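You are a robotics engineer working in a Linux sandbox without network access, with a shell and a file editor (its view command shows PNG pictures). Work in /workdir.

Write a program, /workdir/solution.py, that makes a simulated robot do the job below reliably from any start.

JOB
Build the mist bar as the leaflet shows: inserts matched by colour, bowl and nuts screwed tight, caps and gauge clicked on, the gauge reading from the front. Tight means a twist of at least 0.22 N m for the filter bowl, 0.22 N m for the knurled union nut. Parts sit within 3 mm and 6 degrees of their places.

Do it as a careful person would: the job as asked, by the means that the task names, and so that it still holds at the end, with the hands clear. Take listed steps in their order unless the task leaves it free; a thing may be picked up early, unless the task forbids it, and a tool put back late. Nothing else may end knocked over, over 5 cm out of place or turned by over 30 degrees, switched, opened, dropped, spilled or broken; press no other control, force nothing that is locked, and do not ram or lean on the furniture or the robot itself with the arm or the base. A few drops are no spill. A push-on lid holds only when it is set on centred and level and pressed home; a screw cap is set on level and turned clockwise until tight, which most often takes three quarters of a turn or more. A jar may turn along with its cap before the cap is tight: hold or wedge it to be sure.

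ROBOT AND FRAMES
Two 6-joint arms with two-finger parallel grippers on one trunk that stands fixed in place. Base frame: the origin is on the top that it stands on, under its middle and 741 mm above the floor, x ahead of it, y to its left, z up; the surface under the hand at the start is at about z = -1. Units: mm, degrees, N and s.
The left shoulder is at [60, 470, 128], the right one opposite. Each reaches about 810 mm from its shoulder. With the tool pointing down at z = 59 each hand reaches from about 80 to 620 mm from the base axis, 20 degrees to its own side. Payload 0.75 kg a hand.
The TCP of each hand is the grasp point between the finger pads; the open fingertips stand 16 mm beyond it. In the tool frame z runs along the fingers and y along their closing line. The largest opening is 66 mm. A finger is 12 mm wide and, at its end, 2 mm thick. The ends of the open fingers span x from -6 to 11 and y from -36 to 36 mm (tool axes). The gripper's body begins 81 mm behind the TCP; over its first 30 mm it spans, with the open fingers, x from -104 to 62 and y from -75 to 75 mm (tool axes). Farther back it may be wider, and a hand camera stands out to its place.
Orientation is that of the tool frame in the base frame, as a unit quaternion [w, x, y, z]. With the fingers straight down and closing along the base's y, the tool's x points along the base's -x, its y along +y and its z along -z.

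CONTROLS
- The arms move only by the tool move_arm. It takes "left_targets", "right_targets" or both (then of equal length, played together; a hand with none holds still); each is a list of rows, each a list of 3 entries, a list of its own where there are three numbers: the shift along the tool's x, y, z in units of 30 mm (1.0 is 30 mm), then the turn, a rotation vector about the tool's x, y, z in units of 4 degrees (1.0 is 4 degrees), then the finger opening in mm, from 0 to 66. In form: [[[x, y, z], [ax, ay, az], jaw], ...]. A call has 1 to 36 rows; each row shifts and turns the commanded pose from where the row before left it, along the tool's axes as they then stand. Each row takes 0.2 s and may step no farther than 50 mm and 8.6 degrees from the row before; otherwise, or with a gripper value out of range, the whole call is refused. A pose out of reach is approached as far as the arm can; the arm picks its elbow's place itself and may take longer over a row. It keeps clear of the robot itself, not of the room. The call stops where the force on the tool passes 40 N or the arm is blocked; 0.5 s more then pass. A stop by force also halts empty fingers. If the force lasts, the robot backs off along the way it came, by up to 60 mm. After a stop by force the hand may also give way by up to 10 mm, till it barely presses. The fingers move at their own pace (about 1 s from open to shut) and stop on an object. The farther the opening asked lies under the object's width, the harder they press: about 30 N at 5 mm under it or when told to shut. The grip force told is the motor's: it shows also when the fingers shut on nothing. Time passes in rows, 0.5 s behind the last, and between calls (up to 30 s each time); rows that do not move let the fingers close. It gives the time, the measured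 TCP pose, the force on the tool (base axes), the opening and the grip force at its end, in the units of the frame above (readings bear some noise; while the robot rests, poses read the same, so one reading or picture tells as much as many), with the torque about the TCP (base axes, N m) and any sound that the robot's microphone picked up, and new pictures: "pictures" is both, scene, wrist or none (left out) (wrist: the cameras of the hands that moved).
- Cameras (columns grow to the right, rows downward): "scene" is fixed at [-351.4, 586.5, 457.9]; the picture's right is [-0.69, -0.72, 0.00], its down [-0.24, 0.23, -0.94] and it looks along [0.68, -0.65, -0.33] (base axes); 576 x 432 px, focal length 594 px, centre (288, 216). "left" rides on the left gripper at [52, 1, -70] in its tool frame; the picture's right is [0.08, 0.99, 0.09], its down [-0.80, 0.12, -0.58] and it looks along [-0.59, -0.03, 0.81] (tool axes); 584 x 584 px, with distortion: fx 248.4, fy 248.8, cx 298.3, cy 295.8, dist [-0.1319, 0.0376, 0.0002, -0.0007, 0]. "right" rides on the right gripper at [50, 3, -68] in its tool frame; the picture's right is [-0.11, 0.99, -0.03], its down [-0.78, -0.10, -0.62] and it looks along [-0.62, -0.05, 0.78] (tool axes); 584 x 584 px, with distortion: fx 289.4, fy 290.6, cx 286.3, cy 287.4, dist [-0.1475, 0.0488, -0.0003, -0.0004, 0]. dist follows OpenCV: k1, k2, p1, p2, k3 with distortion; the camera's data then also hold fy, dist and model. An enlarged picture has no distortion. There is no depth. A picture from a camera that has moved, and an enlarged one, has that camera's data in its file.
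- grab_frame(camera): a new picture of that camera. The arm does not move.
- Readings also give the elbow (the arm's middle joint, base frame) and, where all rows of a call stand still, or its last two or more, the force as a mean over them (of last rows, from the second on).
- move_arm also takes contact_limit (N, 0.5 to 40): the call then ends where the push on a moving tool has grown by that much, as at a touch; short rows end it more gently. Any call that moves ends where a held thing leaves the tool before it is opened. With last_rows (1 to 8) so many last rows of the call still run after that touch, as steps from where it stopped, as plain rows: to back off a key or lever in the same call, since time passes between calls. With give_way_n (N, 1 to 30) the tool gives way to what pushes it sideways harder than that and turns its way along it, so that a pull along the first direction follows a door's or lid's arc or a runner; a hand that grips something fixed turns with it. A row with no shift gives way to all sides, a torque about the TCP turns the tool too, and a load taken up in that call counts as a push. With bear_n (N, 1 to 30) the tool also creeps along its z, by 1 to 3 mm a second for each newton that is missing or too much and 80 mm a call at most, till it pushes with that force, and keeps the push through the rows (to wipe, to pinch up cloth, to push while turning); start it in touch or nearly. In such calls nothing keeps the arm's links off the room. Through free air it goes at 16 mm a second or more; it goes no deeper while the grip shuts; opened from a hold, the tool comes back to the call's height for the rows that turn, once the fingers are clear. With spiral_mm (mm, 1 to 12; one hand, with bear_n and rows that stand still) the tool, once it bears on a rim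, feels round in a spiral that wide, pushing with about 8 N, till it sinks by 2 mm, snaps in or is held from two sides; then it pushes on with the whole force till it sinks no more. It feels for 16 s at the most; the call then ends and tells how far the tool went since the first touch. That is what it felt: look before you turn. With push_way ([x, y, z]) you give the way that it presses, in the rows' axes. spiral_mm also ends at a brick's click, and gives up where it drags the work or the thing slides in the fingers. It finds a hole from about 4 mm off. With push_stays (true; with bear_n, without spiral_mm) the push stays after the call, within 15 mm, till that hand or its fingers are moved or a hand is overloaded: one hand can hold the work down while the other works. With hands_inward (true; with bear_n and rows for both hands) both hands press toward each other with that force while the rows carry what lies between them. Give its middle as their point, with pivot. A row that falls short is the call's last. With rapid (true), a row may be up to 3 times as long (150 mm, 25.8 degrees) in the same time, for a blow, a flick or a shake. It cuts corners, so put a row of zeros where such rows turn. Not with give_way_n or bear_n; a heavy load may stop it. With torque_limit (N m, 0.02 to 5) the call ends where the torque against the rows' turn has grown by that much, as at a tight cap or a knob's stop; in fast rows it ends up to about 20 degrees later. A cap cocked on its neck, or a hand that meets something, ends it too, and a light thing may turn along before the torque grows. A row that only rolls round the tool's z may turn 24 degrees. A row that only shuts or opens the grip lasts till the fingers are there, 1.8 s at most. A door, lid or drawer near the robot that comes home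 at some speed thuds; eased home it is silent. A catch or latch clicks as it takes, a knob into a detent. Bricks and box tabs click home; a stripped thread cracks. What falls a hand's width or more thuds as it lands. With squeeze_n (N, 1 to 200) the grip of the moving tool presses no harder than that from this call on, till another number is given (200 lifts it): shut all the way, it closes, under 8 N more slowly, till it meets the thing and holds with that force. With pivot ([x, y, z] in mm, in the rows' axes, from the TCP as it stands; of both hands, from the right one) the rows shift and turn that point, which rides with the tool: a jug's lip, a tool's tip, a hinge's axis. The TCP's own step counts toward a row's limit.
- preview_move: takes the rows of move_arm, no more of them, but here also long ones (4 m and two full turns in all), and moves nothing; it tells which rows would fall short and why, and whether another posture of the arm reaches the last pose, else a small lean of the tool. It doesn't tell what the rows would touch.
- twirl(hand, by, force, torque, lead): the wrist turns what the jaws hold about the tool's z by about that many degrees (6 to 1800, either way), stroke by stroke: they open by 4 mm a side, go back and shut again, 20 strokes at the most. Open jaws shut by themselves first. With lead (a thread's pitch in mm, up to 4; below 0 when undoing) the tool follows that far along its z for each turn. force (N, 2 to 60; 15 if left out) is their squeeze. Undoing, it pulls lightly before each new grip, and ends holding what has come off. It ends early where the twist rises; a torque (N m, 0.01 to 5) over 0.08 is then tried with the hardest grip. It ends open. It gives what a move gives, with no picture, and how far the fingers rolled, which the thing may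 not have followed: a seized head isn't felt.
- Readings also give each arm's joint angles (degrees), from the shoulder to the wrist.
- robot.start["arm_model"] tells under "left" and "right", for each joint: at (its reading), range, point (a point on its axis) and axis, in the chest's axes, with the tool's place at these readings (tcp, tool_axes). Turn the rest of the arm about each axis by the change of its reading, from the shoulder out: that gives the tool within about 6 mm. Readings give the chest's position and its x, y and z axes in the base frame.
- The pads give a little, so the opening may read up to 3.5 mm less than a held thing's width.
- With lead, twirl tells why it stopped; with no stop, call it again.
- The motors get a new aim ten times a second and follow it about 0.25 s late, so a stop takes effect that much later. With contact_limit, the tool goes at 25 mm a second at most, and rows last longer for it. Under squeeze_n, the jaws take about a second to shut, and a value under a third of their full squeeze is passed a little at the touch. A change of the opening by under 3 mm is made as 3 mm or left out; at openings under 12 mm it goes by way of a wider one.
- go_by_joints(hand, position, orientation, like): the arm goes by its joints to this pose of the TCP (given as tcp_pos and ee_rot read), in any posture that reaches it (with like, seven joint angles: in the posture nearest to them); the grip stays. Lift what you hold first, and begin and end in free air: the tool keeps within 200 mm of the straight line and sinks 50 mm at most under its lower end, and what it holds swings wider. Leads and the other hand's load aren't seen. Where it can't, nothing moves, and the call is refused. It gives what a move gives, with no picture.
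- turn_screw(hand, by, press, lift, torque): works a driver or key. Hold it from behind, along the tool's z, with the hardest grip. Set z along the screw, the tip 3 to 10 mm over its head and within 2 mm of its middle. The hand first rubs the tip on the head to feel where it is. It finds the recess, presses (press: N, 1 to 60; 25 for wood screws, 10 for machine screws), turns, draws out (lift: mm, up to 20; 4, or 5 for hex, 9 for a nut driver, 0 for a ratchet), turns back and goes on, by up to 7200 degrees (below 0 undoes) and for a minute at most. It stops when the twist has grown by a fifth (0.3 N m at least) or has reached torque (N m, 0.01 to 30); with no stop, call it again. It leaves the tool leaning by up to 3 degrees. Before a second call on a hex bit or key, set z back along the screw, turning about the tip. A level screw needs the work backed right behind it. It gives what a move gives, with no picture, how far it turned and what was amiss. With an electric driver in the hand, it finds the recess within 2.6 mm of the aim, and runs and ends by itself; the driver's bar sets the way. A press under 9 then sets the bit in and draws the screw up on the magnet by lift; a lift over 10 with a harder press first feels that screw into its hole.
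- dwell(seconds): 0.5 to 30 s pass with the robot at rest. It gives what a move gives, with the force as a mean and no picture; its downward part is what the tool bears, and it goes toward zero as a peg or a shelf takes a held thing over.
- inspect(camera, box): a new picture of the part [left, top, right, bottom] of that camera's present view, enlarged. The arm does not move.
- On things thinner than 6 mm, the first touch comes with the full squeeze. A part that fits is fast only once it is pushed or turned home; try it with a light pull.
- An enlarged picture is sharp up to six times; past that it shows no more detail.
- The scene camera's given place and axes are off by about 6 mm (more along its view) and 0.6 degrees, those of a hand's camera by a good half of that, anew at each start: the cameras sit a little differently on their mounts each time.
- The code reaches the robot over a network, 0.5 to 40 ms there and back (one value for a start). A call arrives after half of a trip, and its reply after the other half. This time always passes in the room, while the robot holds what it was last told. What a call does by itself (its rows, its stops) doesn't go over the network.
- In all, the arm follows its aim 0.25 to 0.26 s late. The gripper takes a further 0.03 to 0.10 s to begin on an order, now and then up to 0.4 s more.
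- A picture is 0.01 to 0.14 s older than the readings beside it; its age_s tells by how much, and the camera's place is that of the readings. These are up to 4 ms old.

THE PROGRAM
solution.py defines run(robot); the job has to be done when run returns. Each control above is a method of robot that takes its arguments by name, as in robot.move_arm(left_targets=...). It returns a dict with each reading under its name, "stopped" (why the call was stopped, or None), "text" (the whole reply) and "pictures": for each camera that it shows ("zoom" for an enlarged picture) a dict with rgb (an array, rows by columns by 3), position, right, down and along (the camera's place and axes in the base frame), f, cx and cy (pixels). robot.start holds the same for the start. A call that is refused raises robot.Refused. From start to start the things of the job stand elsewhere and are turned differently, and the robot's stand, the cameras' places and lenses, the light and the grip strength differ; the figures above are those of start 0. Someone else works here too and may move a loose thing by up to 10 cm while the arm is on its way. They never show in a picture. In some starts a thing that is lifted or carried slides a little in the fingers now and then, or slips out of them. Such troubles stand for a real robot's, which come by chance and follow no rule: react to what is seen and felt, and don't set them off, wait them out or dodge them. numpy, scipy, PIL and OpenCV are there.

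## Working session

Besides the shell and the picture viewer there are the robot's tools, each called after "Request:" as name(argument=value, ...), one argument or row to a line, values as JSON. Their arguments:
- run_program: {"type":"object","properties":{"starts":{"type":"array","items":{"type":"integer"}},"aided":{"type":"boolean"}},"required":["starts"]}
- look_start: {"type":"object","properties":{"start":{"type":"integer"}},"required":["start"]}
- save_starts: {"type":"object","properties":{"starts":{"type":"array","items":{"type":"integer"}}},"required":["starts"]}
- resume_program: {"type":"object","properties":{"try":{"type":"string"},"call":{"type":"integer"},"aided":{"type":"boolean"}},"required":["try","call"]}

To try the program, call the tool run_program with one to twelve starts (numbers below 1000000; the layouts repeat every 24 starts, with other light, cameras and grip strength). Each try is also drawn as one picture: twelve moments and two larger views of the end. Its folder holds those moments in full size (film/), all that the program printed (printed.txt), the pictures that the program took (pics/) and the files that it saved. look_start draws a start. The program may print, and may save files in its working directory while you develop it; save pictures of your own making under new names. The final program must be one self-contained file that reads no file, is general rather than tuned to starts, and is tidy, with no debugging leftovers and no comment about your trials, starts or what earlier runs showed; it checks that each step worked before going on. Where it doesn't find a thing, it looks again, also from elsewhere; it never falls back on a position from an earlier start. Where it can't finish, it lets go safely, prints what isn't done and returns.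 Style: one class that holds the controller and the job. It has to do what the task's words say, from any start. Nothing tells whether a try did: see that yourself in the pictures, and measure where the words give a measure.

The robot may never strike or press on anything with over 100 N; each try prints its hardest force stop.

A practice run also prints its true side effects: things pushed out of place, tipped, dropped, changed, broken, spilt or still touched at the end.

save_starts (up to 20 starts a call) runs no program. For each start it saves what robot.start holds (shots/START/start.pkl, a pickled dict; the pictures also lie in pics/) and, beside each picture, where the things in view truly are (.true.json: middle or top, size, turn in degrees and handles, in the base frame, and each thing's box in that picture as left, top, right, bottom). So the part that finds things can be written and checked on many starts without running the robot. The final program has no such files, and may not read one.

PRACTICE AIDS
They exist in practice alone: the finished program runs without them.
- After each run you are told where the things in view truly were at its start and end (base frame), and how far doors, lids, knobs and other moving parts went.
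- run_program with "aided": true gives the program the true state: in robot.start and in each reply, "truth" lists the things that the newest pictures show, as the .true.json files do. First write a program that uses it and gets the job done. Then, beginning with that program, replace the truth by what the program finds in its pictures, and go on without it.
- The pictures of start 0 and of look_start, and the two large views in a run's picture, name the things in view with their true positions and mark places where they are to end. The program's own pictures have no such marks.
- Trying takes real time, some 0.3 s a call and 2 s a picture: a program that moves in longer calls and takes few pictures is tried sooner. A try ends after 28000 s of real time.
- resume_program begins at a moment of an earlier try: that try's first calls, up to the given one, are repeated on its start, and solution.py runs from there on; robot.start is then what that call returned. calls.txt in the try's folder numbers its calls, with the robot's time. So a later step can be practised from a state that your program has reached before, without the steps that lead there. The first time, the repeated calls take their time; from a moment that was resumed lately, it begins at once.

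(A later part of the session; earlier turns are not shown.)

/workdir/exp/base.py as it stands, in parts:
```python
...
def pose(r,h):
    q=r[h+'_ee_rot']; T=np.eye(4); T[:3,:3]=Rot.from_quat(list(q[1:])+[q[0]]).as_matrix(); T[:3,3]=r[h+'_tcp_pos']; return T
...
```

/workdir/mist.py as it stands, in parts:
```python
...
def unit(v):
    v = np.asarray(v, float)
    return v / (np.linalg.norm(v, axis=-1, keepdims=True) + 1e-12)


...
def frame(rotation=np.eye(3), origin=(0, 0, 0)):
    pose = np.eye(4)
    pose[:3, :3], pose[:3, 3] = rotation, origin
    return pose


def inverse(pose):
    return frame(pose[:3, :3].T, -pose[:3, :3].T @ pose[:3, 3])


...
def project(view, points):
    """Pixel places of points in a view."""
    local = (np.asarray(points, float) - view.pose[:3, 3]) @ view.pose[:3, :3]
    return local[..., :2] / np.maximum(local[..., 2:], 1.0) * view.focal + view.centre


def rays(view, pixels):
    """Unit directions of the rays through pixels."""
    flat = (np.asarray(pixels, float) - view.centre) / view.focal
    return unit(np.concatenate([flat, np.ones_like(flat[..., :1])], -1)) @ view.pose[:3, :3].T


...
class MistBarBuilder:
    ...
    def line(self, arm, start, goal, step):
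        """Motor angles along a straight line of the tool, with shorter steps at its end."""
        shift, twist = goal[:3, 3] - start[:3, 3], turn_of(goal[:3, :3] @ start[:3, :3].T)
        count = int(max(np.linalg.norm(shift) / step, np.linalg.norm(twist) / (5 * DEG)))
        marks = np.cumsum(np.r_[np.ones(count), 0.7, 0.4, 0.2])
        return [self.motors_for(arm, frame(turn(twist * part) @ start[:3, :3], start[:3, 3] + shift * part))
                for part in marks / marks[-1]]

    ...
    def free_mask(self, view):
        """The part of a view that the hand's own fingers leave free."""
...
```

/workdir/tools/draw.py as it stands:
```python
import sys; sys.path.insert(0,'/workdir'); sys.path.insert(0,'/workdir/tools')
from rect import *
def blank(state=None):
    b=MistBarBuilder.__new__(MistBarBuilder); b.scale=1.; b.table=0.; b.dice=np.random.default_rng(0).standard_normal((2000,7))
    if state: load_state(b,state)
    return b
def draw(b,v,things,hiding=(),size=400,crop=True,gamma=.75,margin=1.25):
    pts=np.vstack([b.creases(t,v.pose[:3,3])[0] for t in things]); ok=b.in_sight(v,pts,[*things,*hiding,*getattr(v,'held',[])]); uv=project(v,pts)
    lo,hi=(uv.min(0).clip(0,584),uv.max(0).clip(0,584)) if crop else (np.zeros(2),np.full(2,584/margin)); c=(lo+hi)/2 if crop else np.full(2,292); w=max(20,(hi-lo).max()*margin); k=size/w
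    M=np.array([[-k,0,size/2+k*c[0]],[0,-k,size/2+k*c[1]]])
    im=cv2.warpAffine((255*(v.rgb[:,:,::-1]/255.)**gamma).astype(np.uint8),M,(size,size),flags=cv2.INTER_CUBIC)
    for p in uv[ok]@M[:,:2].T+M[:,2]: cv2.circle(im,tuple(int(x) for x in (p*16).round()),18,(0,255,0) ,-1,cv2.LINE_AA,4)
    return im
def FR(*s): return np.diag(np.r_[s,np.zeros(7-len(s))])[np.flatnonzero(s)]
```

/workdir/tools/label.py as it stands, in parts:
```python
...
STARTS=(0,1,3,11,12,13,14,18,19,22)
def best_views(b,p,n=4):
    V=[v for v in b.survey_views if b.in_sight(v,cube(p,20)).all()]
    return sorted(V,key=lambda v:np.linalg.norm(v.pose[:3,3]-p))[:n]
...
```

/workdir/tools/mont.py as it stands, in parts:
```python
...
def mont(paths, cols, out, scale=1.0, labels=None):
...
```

View /workdir/viz/a.png

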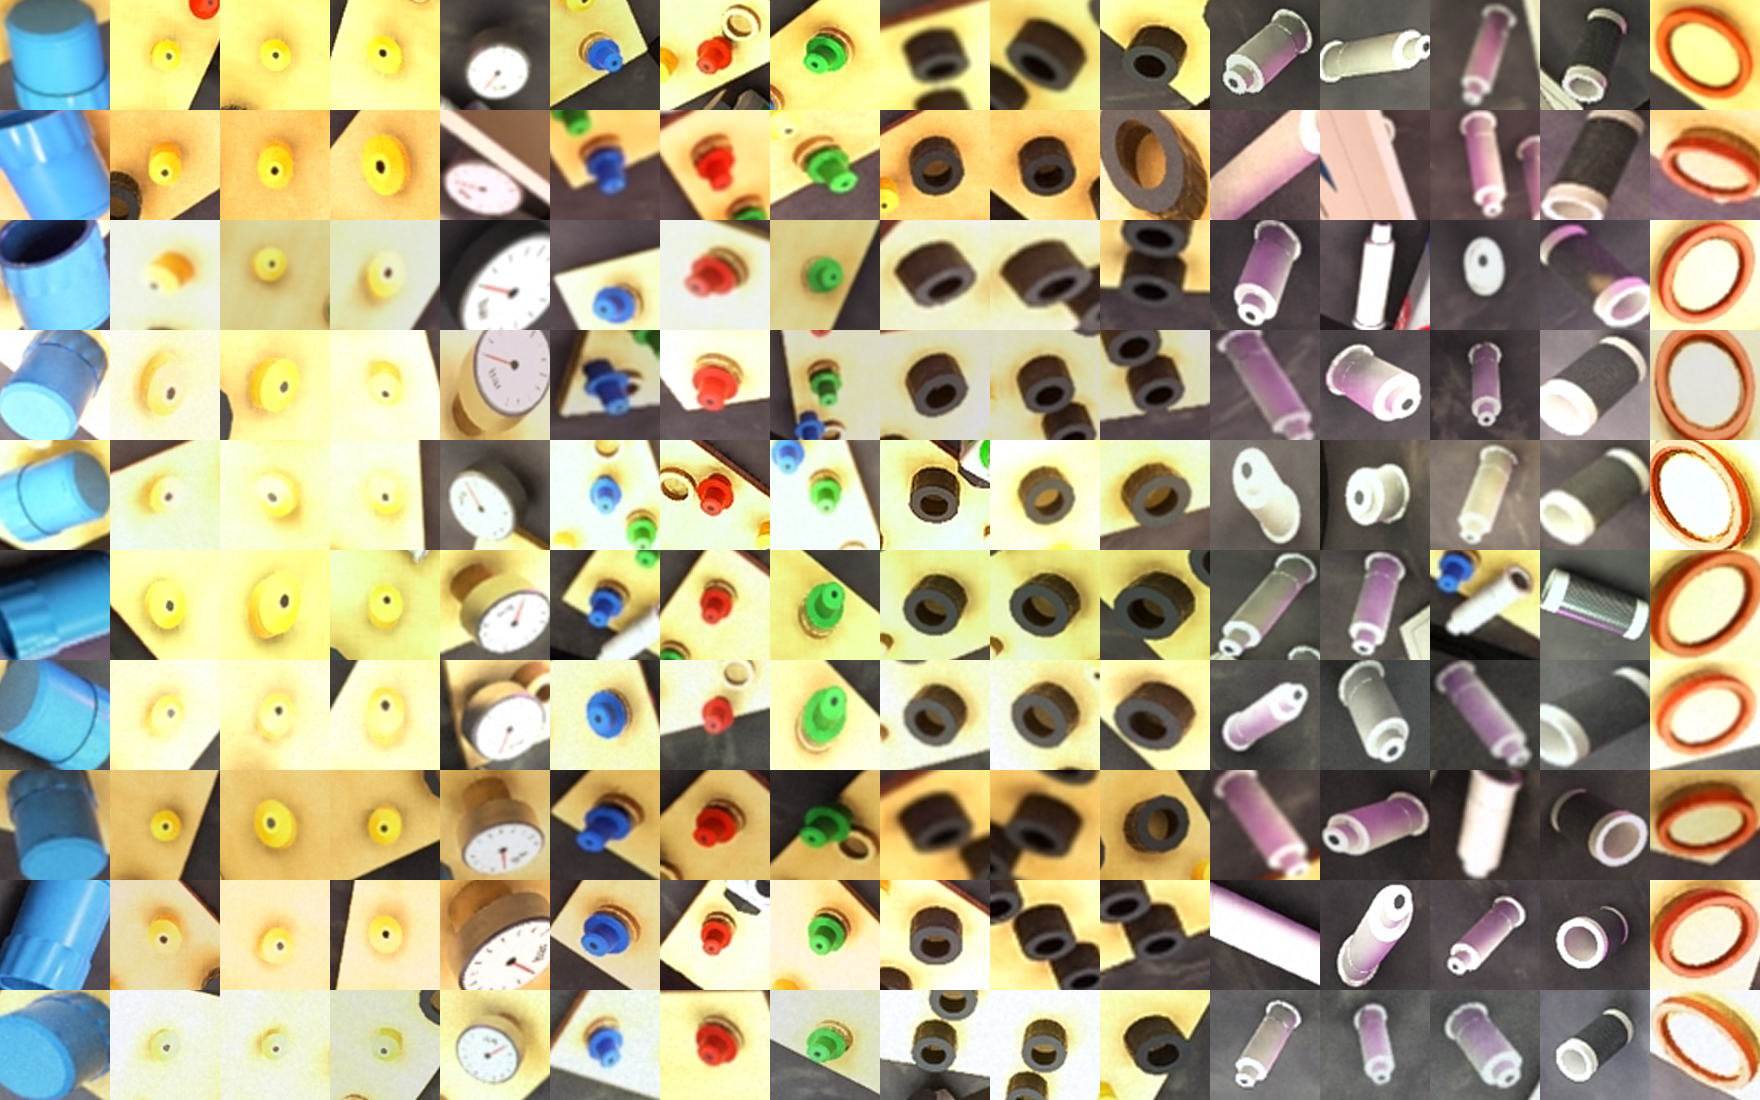

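```bash
cd /workdir && cat > /tmp/l.py <<'E'
import sys; sys.path.insert(0,'/workdir/tools')
from label import *
ims=[]
for n in STARTS:
    b=blank(f'/workdir/state/v{n}.pkl'); L=b.landmarks; z=L[:,2]; tb=np.median(z[np.abs(z+4)<10]); L=L[(z>tb+15)&(z<280)]
    best=(0,)
    for yaw in np.arange(0,360,1)*DEG:
      for el in np.arange(16,40,1.5)*DEG:
        nr=np.array([np.cos(yaw)*np.cos(el),np.sin(yaw)*np.cos(el),np.sin(el)]); d=np.sort(L@nr); c=np.searchsorted(d,d+6)-np.arange(len(d))
        if c.max()>best[0]: best=(c.max(),nr,d[c.argmax()]+3)
    _,nr,d=best; I=L[np.abs(L@nr-d)<4]; c=np.median(I,0); I=I[np.linalg.norm(I-c,axis=1)<350]; c=I.mean(0); m=np.linalg.svd(I-c)[2][2]; m*=np.sign(m[2]); u=unit(np.cross(UP,m)); w=np.cross(m,u); c=c-w*(c[2]-tb)/w[2]
    print(n,len(L),len(I),round(np.arcsin(m[2])/DEG,1),c,m,((I-c)@u).min().round(),((I-c)@u).max().round(),((I-c)@w).max().round())
    U,W=np.meshgrid(np.arange(-320,320,1.),np.arange(330,-20,-1.)); Pt=c+U[...,None]*u+W[...,None]*w; acc=np.zeros(U.shape+(3,)); wt=np.zeros(U.shape)
    for v in b.survey_views:
        if (v.pose[:3,3]-c)@m<30: continue
        uv=project(v,Pt).astype(np.float32); ok=cv2.remap(b.free_mask(v),uv,None,cv2.INTER_NEAREST); ww=ok*(((v.pose[:3,3]-c)@m)/np.linalg.norm(Pt-v.pose[:3,3],axis=2)**2*300)**6
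        acc+=cv2.remap(v.rgb,uv,None,cv2.INTER_LINEAR)*ww[...,None]; wt+=ww
    ims.append((acc/(wt[...,None]+1e-30))[:,:,::-1].astype(np.uint8))
mont(ims,3,'/workdir/viz/a.png',1,[str(s) for s in STARTS])
E
python /tmp/l.py
```

```text
0 115 102 30.0 [503.29  24.29  -1.17] [-0.87 -0.02  0.5 ] -184.0 237.0 200.0
1 20 12 29.9 [294.49 -26.1   -5.93] [ 0.86 -0.09  0.5 ] -95.0 85.0 183.0
3 175 149 30.2 [514.44   0.47  -7.81] [-0.84 -0.19  0.5 ] -132.0 185.0 195.0
11 22 15 30.2 [-78.56  13.18  -8.71] [ 0.66 -0.55  0.5 ] -64.0 59.0 65.0
12 10 7 31.4 [-92.64 -17.52  -6.53] [ 0.8  -0.29  0.52] -93.0 65.0 68.0
13 209 198 30.3 [491.95  27.63  -8.83] [-0.84  0.18  0.5 ] -156.0 212.0 196.0
14 147 138 30.2 [507.01  12.48   0.17] [-0.86 -0.01  0.5 ] -175.0 194.0 151.0
18 100 95 30.1 [514.56  -4.93   1.39] [-0.86  0.11  0.5 ] -153.0 175.0 136.0
19 110 102 30.0 [472.52  46.09  -1.34] [-0.87  0.02  0.5 ] -194.0 188.0 174.0
22 49 43 28.7 [-127.56  -95.65   -3.17] [ 0.84 -0.26  0.48] -102.0 202.0 119.0
```

View /workdir/viz/a.png

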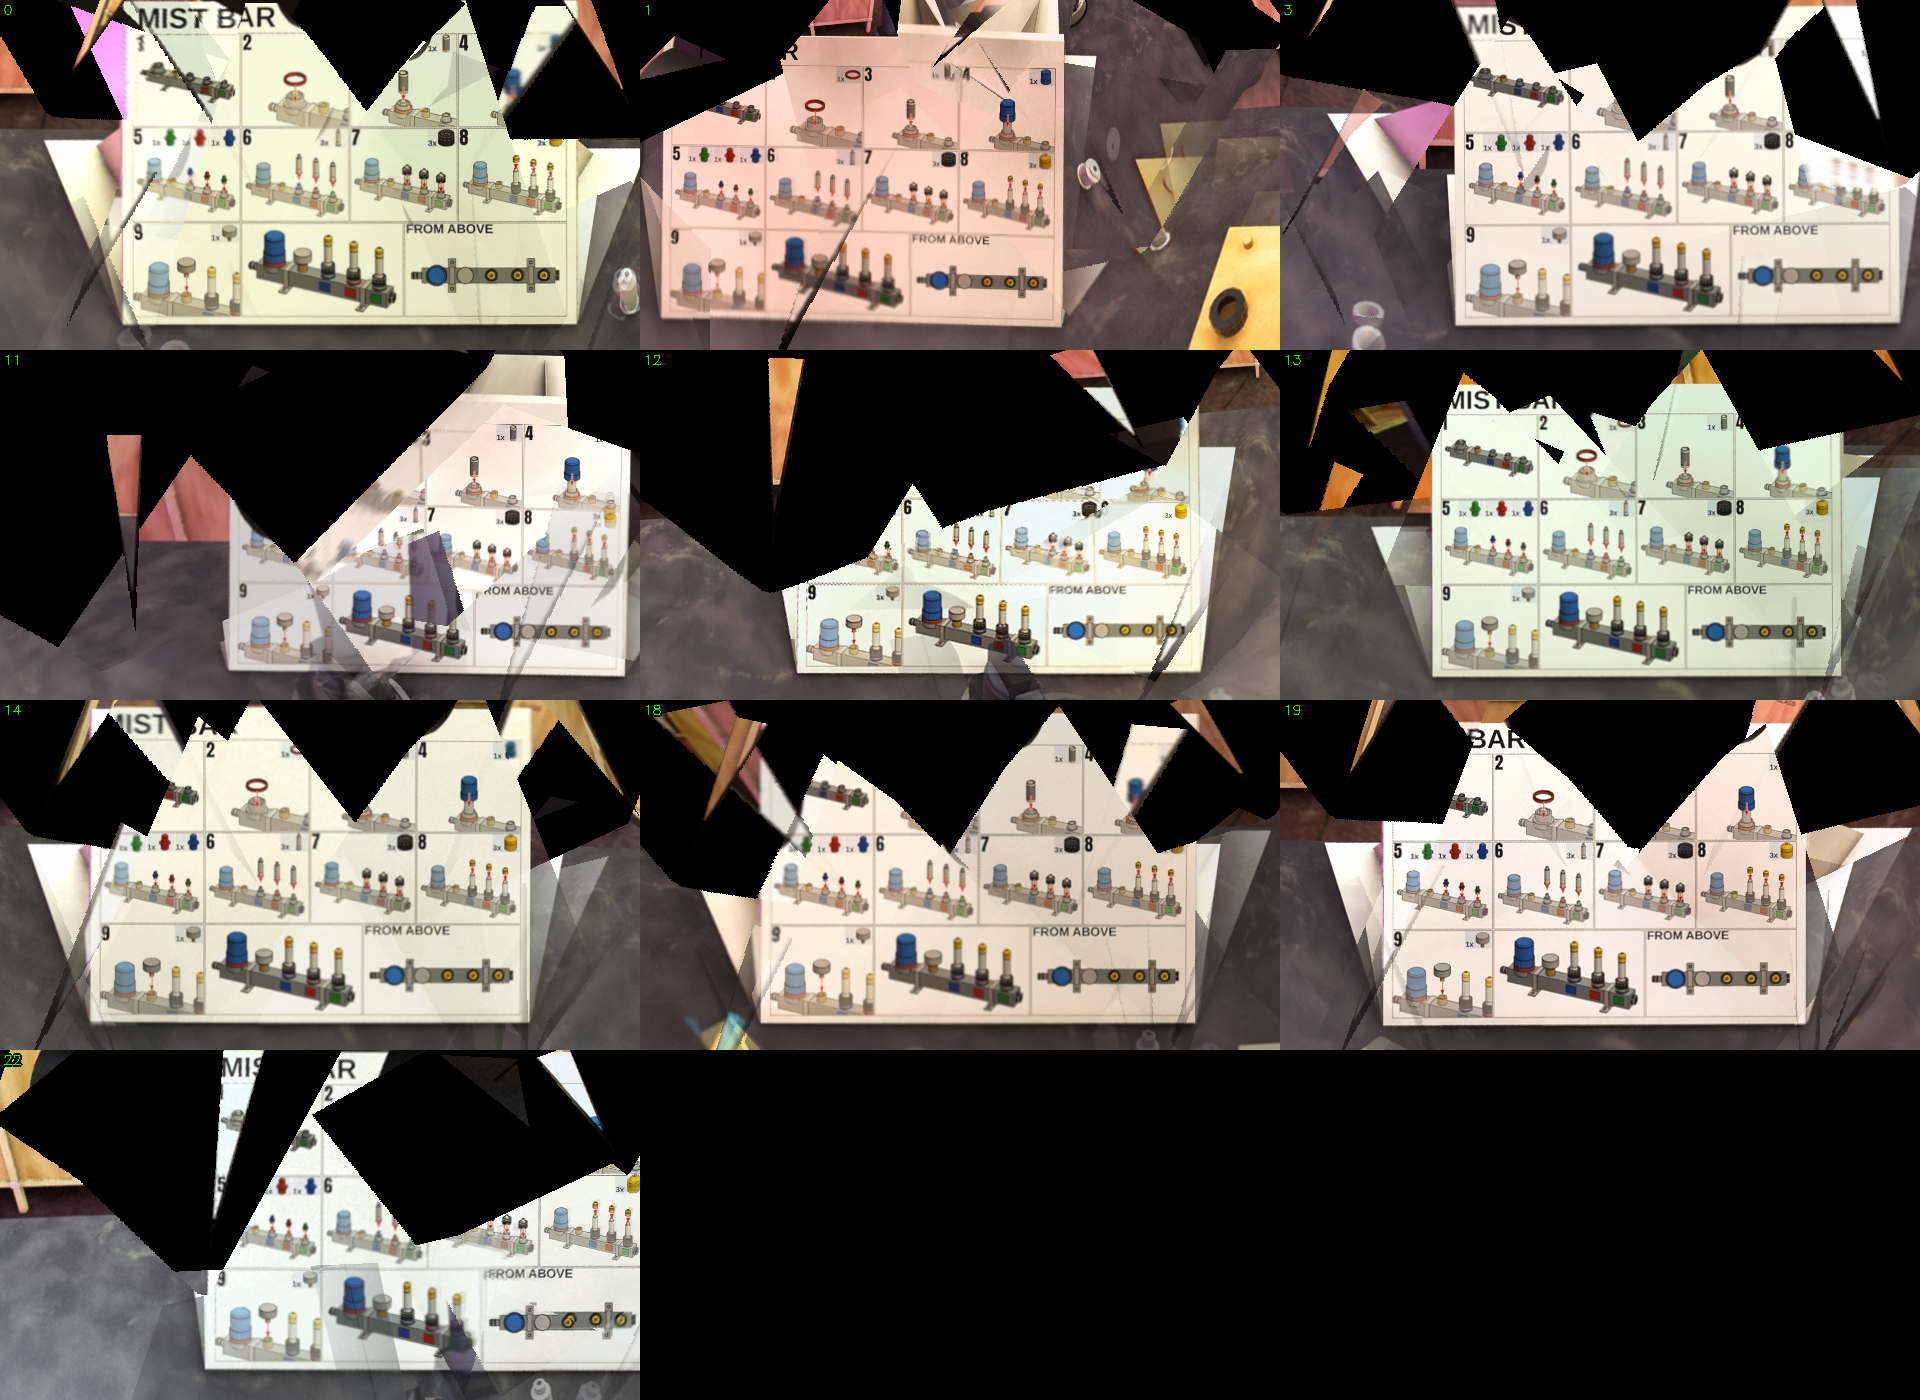

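```bash
cd /workdir
cat > /tmp/m.py <<'E'
import sys; sys.path.insert(0,'/workdir/tools')
from label import *
CELL=2.5; O=np.array([-350,-750]); SZ=(480,600)
def plan(b,v,im,h):
    K=np.array([[v.focal,0,v.centre[0]],[0,v.focal,v.centre[1]],[0,0,1]]); H=K@inverse(v.pose)[:3]@np.array([[CELL,0,O[0]],[0,CELL,O[1]],[0,0,h],[0,0,1]])
    return cv2.warpPerspective(im,H,SZ,flags=cv2.WARP_INVERSE_MAP|cv2.INTER_LINEAR)
ims=[]
for n in STARTS:
    b=blank(f'/workdir/state/v{n}.pkl'); z=b.landmarks[:,2]; tb=np.median(z[np.abs(z+4)<10]); acc=0; cnt=0
    for v in b.survey_views:
        m=b.free_mask(v)*(rays(v,np.dstack(np.meshgrid(np.arange(584),np.arange(584))))[...,2]<-.45); s=plan(b,v,m,tb+6)
        acc=acc+np.clip((plan(b,v,v.rgb,tb+6)[...,0]-125.)/45,0,1)*s; cnt=cnt+s
    g=(acc/np.maximum(cnt,1)*255).astype(np.uint8); im=np.dstack([np.where(cnt<2,120,g),g,np.where(cnt<1,120,g)]).astype(np.uint8); ims.append(im)
mont(ims,5,'/workdir/viz/a.png',.7,[str(s) for s in STARTS])
b=blank('/workdir/state/v0.pkl'); 
for k,p in(('filter',(272,89)),('socket',(272,21)),('port',(272,-41)),('port',(272,-101)),('port',(272,-163))):
    t=Record(kind=k,pose=frame(np.eye(3),[*p,-1])); print(b.fit([t],best_views(b,[*p,55],6),FR(3,3,1),(6,2,1)),t.pose[:3,3])
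CELL=.4;O=np.array([274-60,-230]);SZ=(300,1000)
I=[np.nanmedian([np.where(plan(b,v,b.free_mask(v),h)[...,None]>0,plan(b,v,v.rgb,h),np.nan) for v in b.survey_views],0).astype(np.uint8).transpose(1,0,2)[...,::-1].copy() for h in (2,30)]
for i in I:
    for y in range(-220,170,20): cv2.putText(i,str(89-y),(int((y+230)/.4),12),0,.35,(0,255,0)); cv2.line(i,(int((y+230)/.4),12),(int((y+230)/.4),40),(0,255,0))
A=cv2.imread('/workdir/viz/a.png'); B=np.vstack(I); cv2.imwrite('/workdir/viz/a.png',np.vstack([A,np.pad(B,((0,0),(0,A.shape[1]-1000),(0,0)))]))
E
python /tmp/m.py 2>&1 | grep -v -i warn
```

```text
0.49154245127476426 [274.09  88.68  -0.63]
0.46005519586650007 [274.06  21.35  -0.28]
0.5713574962428924 [274.77 -40.54  -0.1 ]
0.5424237731711425 [ 274.91 -102.05    0.11]
0.45155534567839156 [ 275.26 -163.93    0.67]
```

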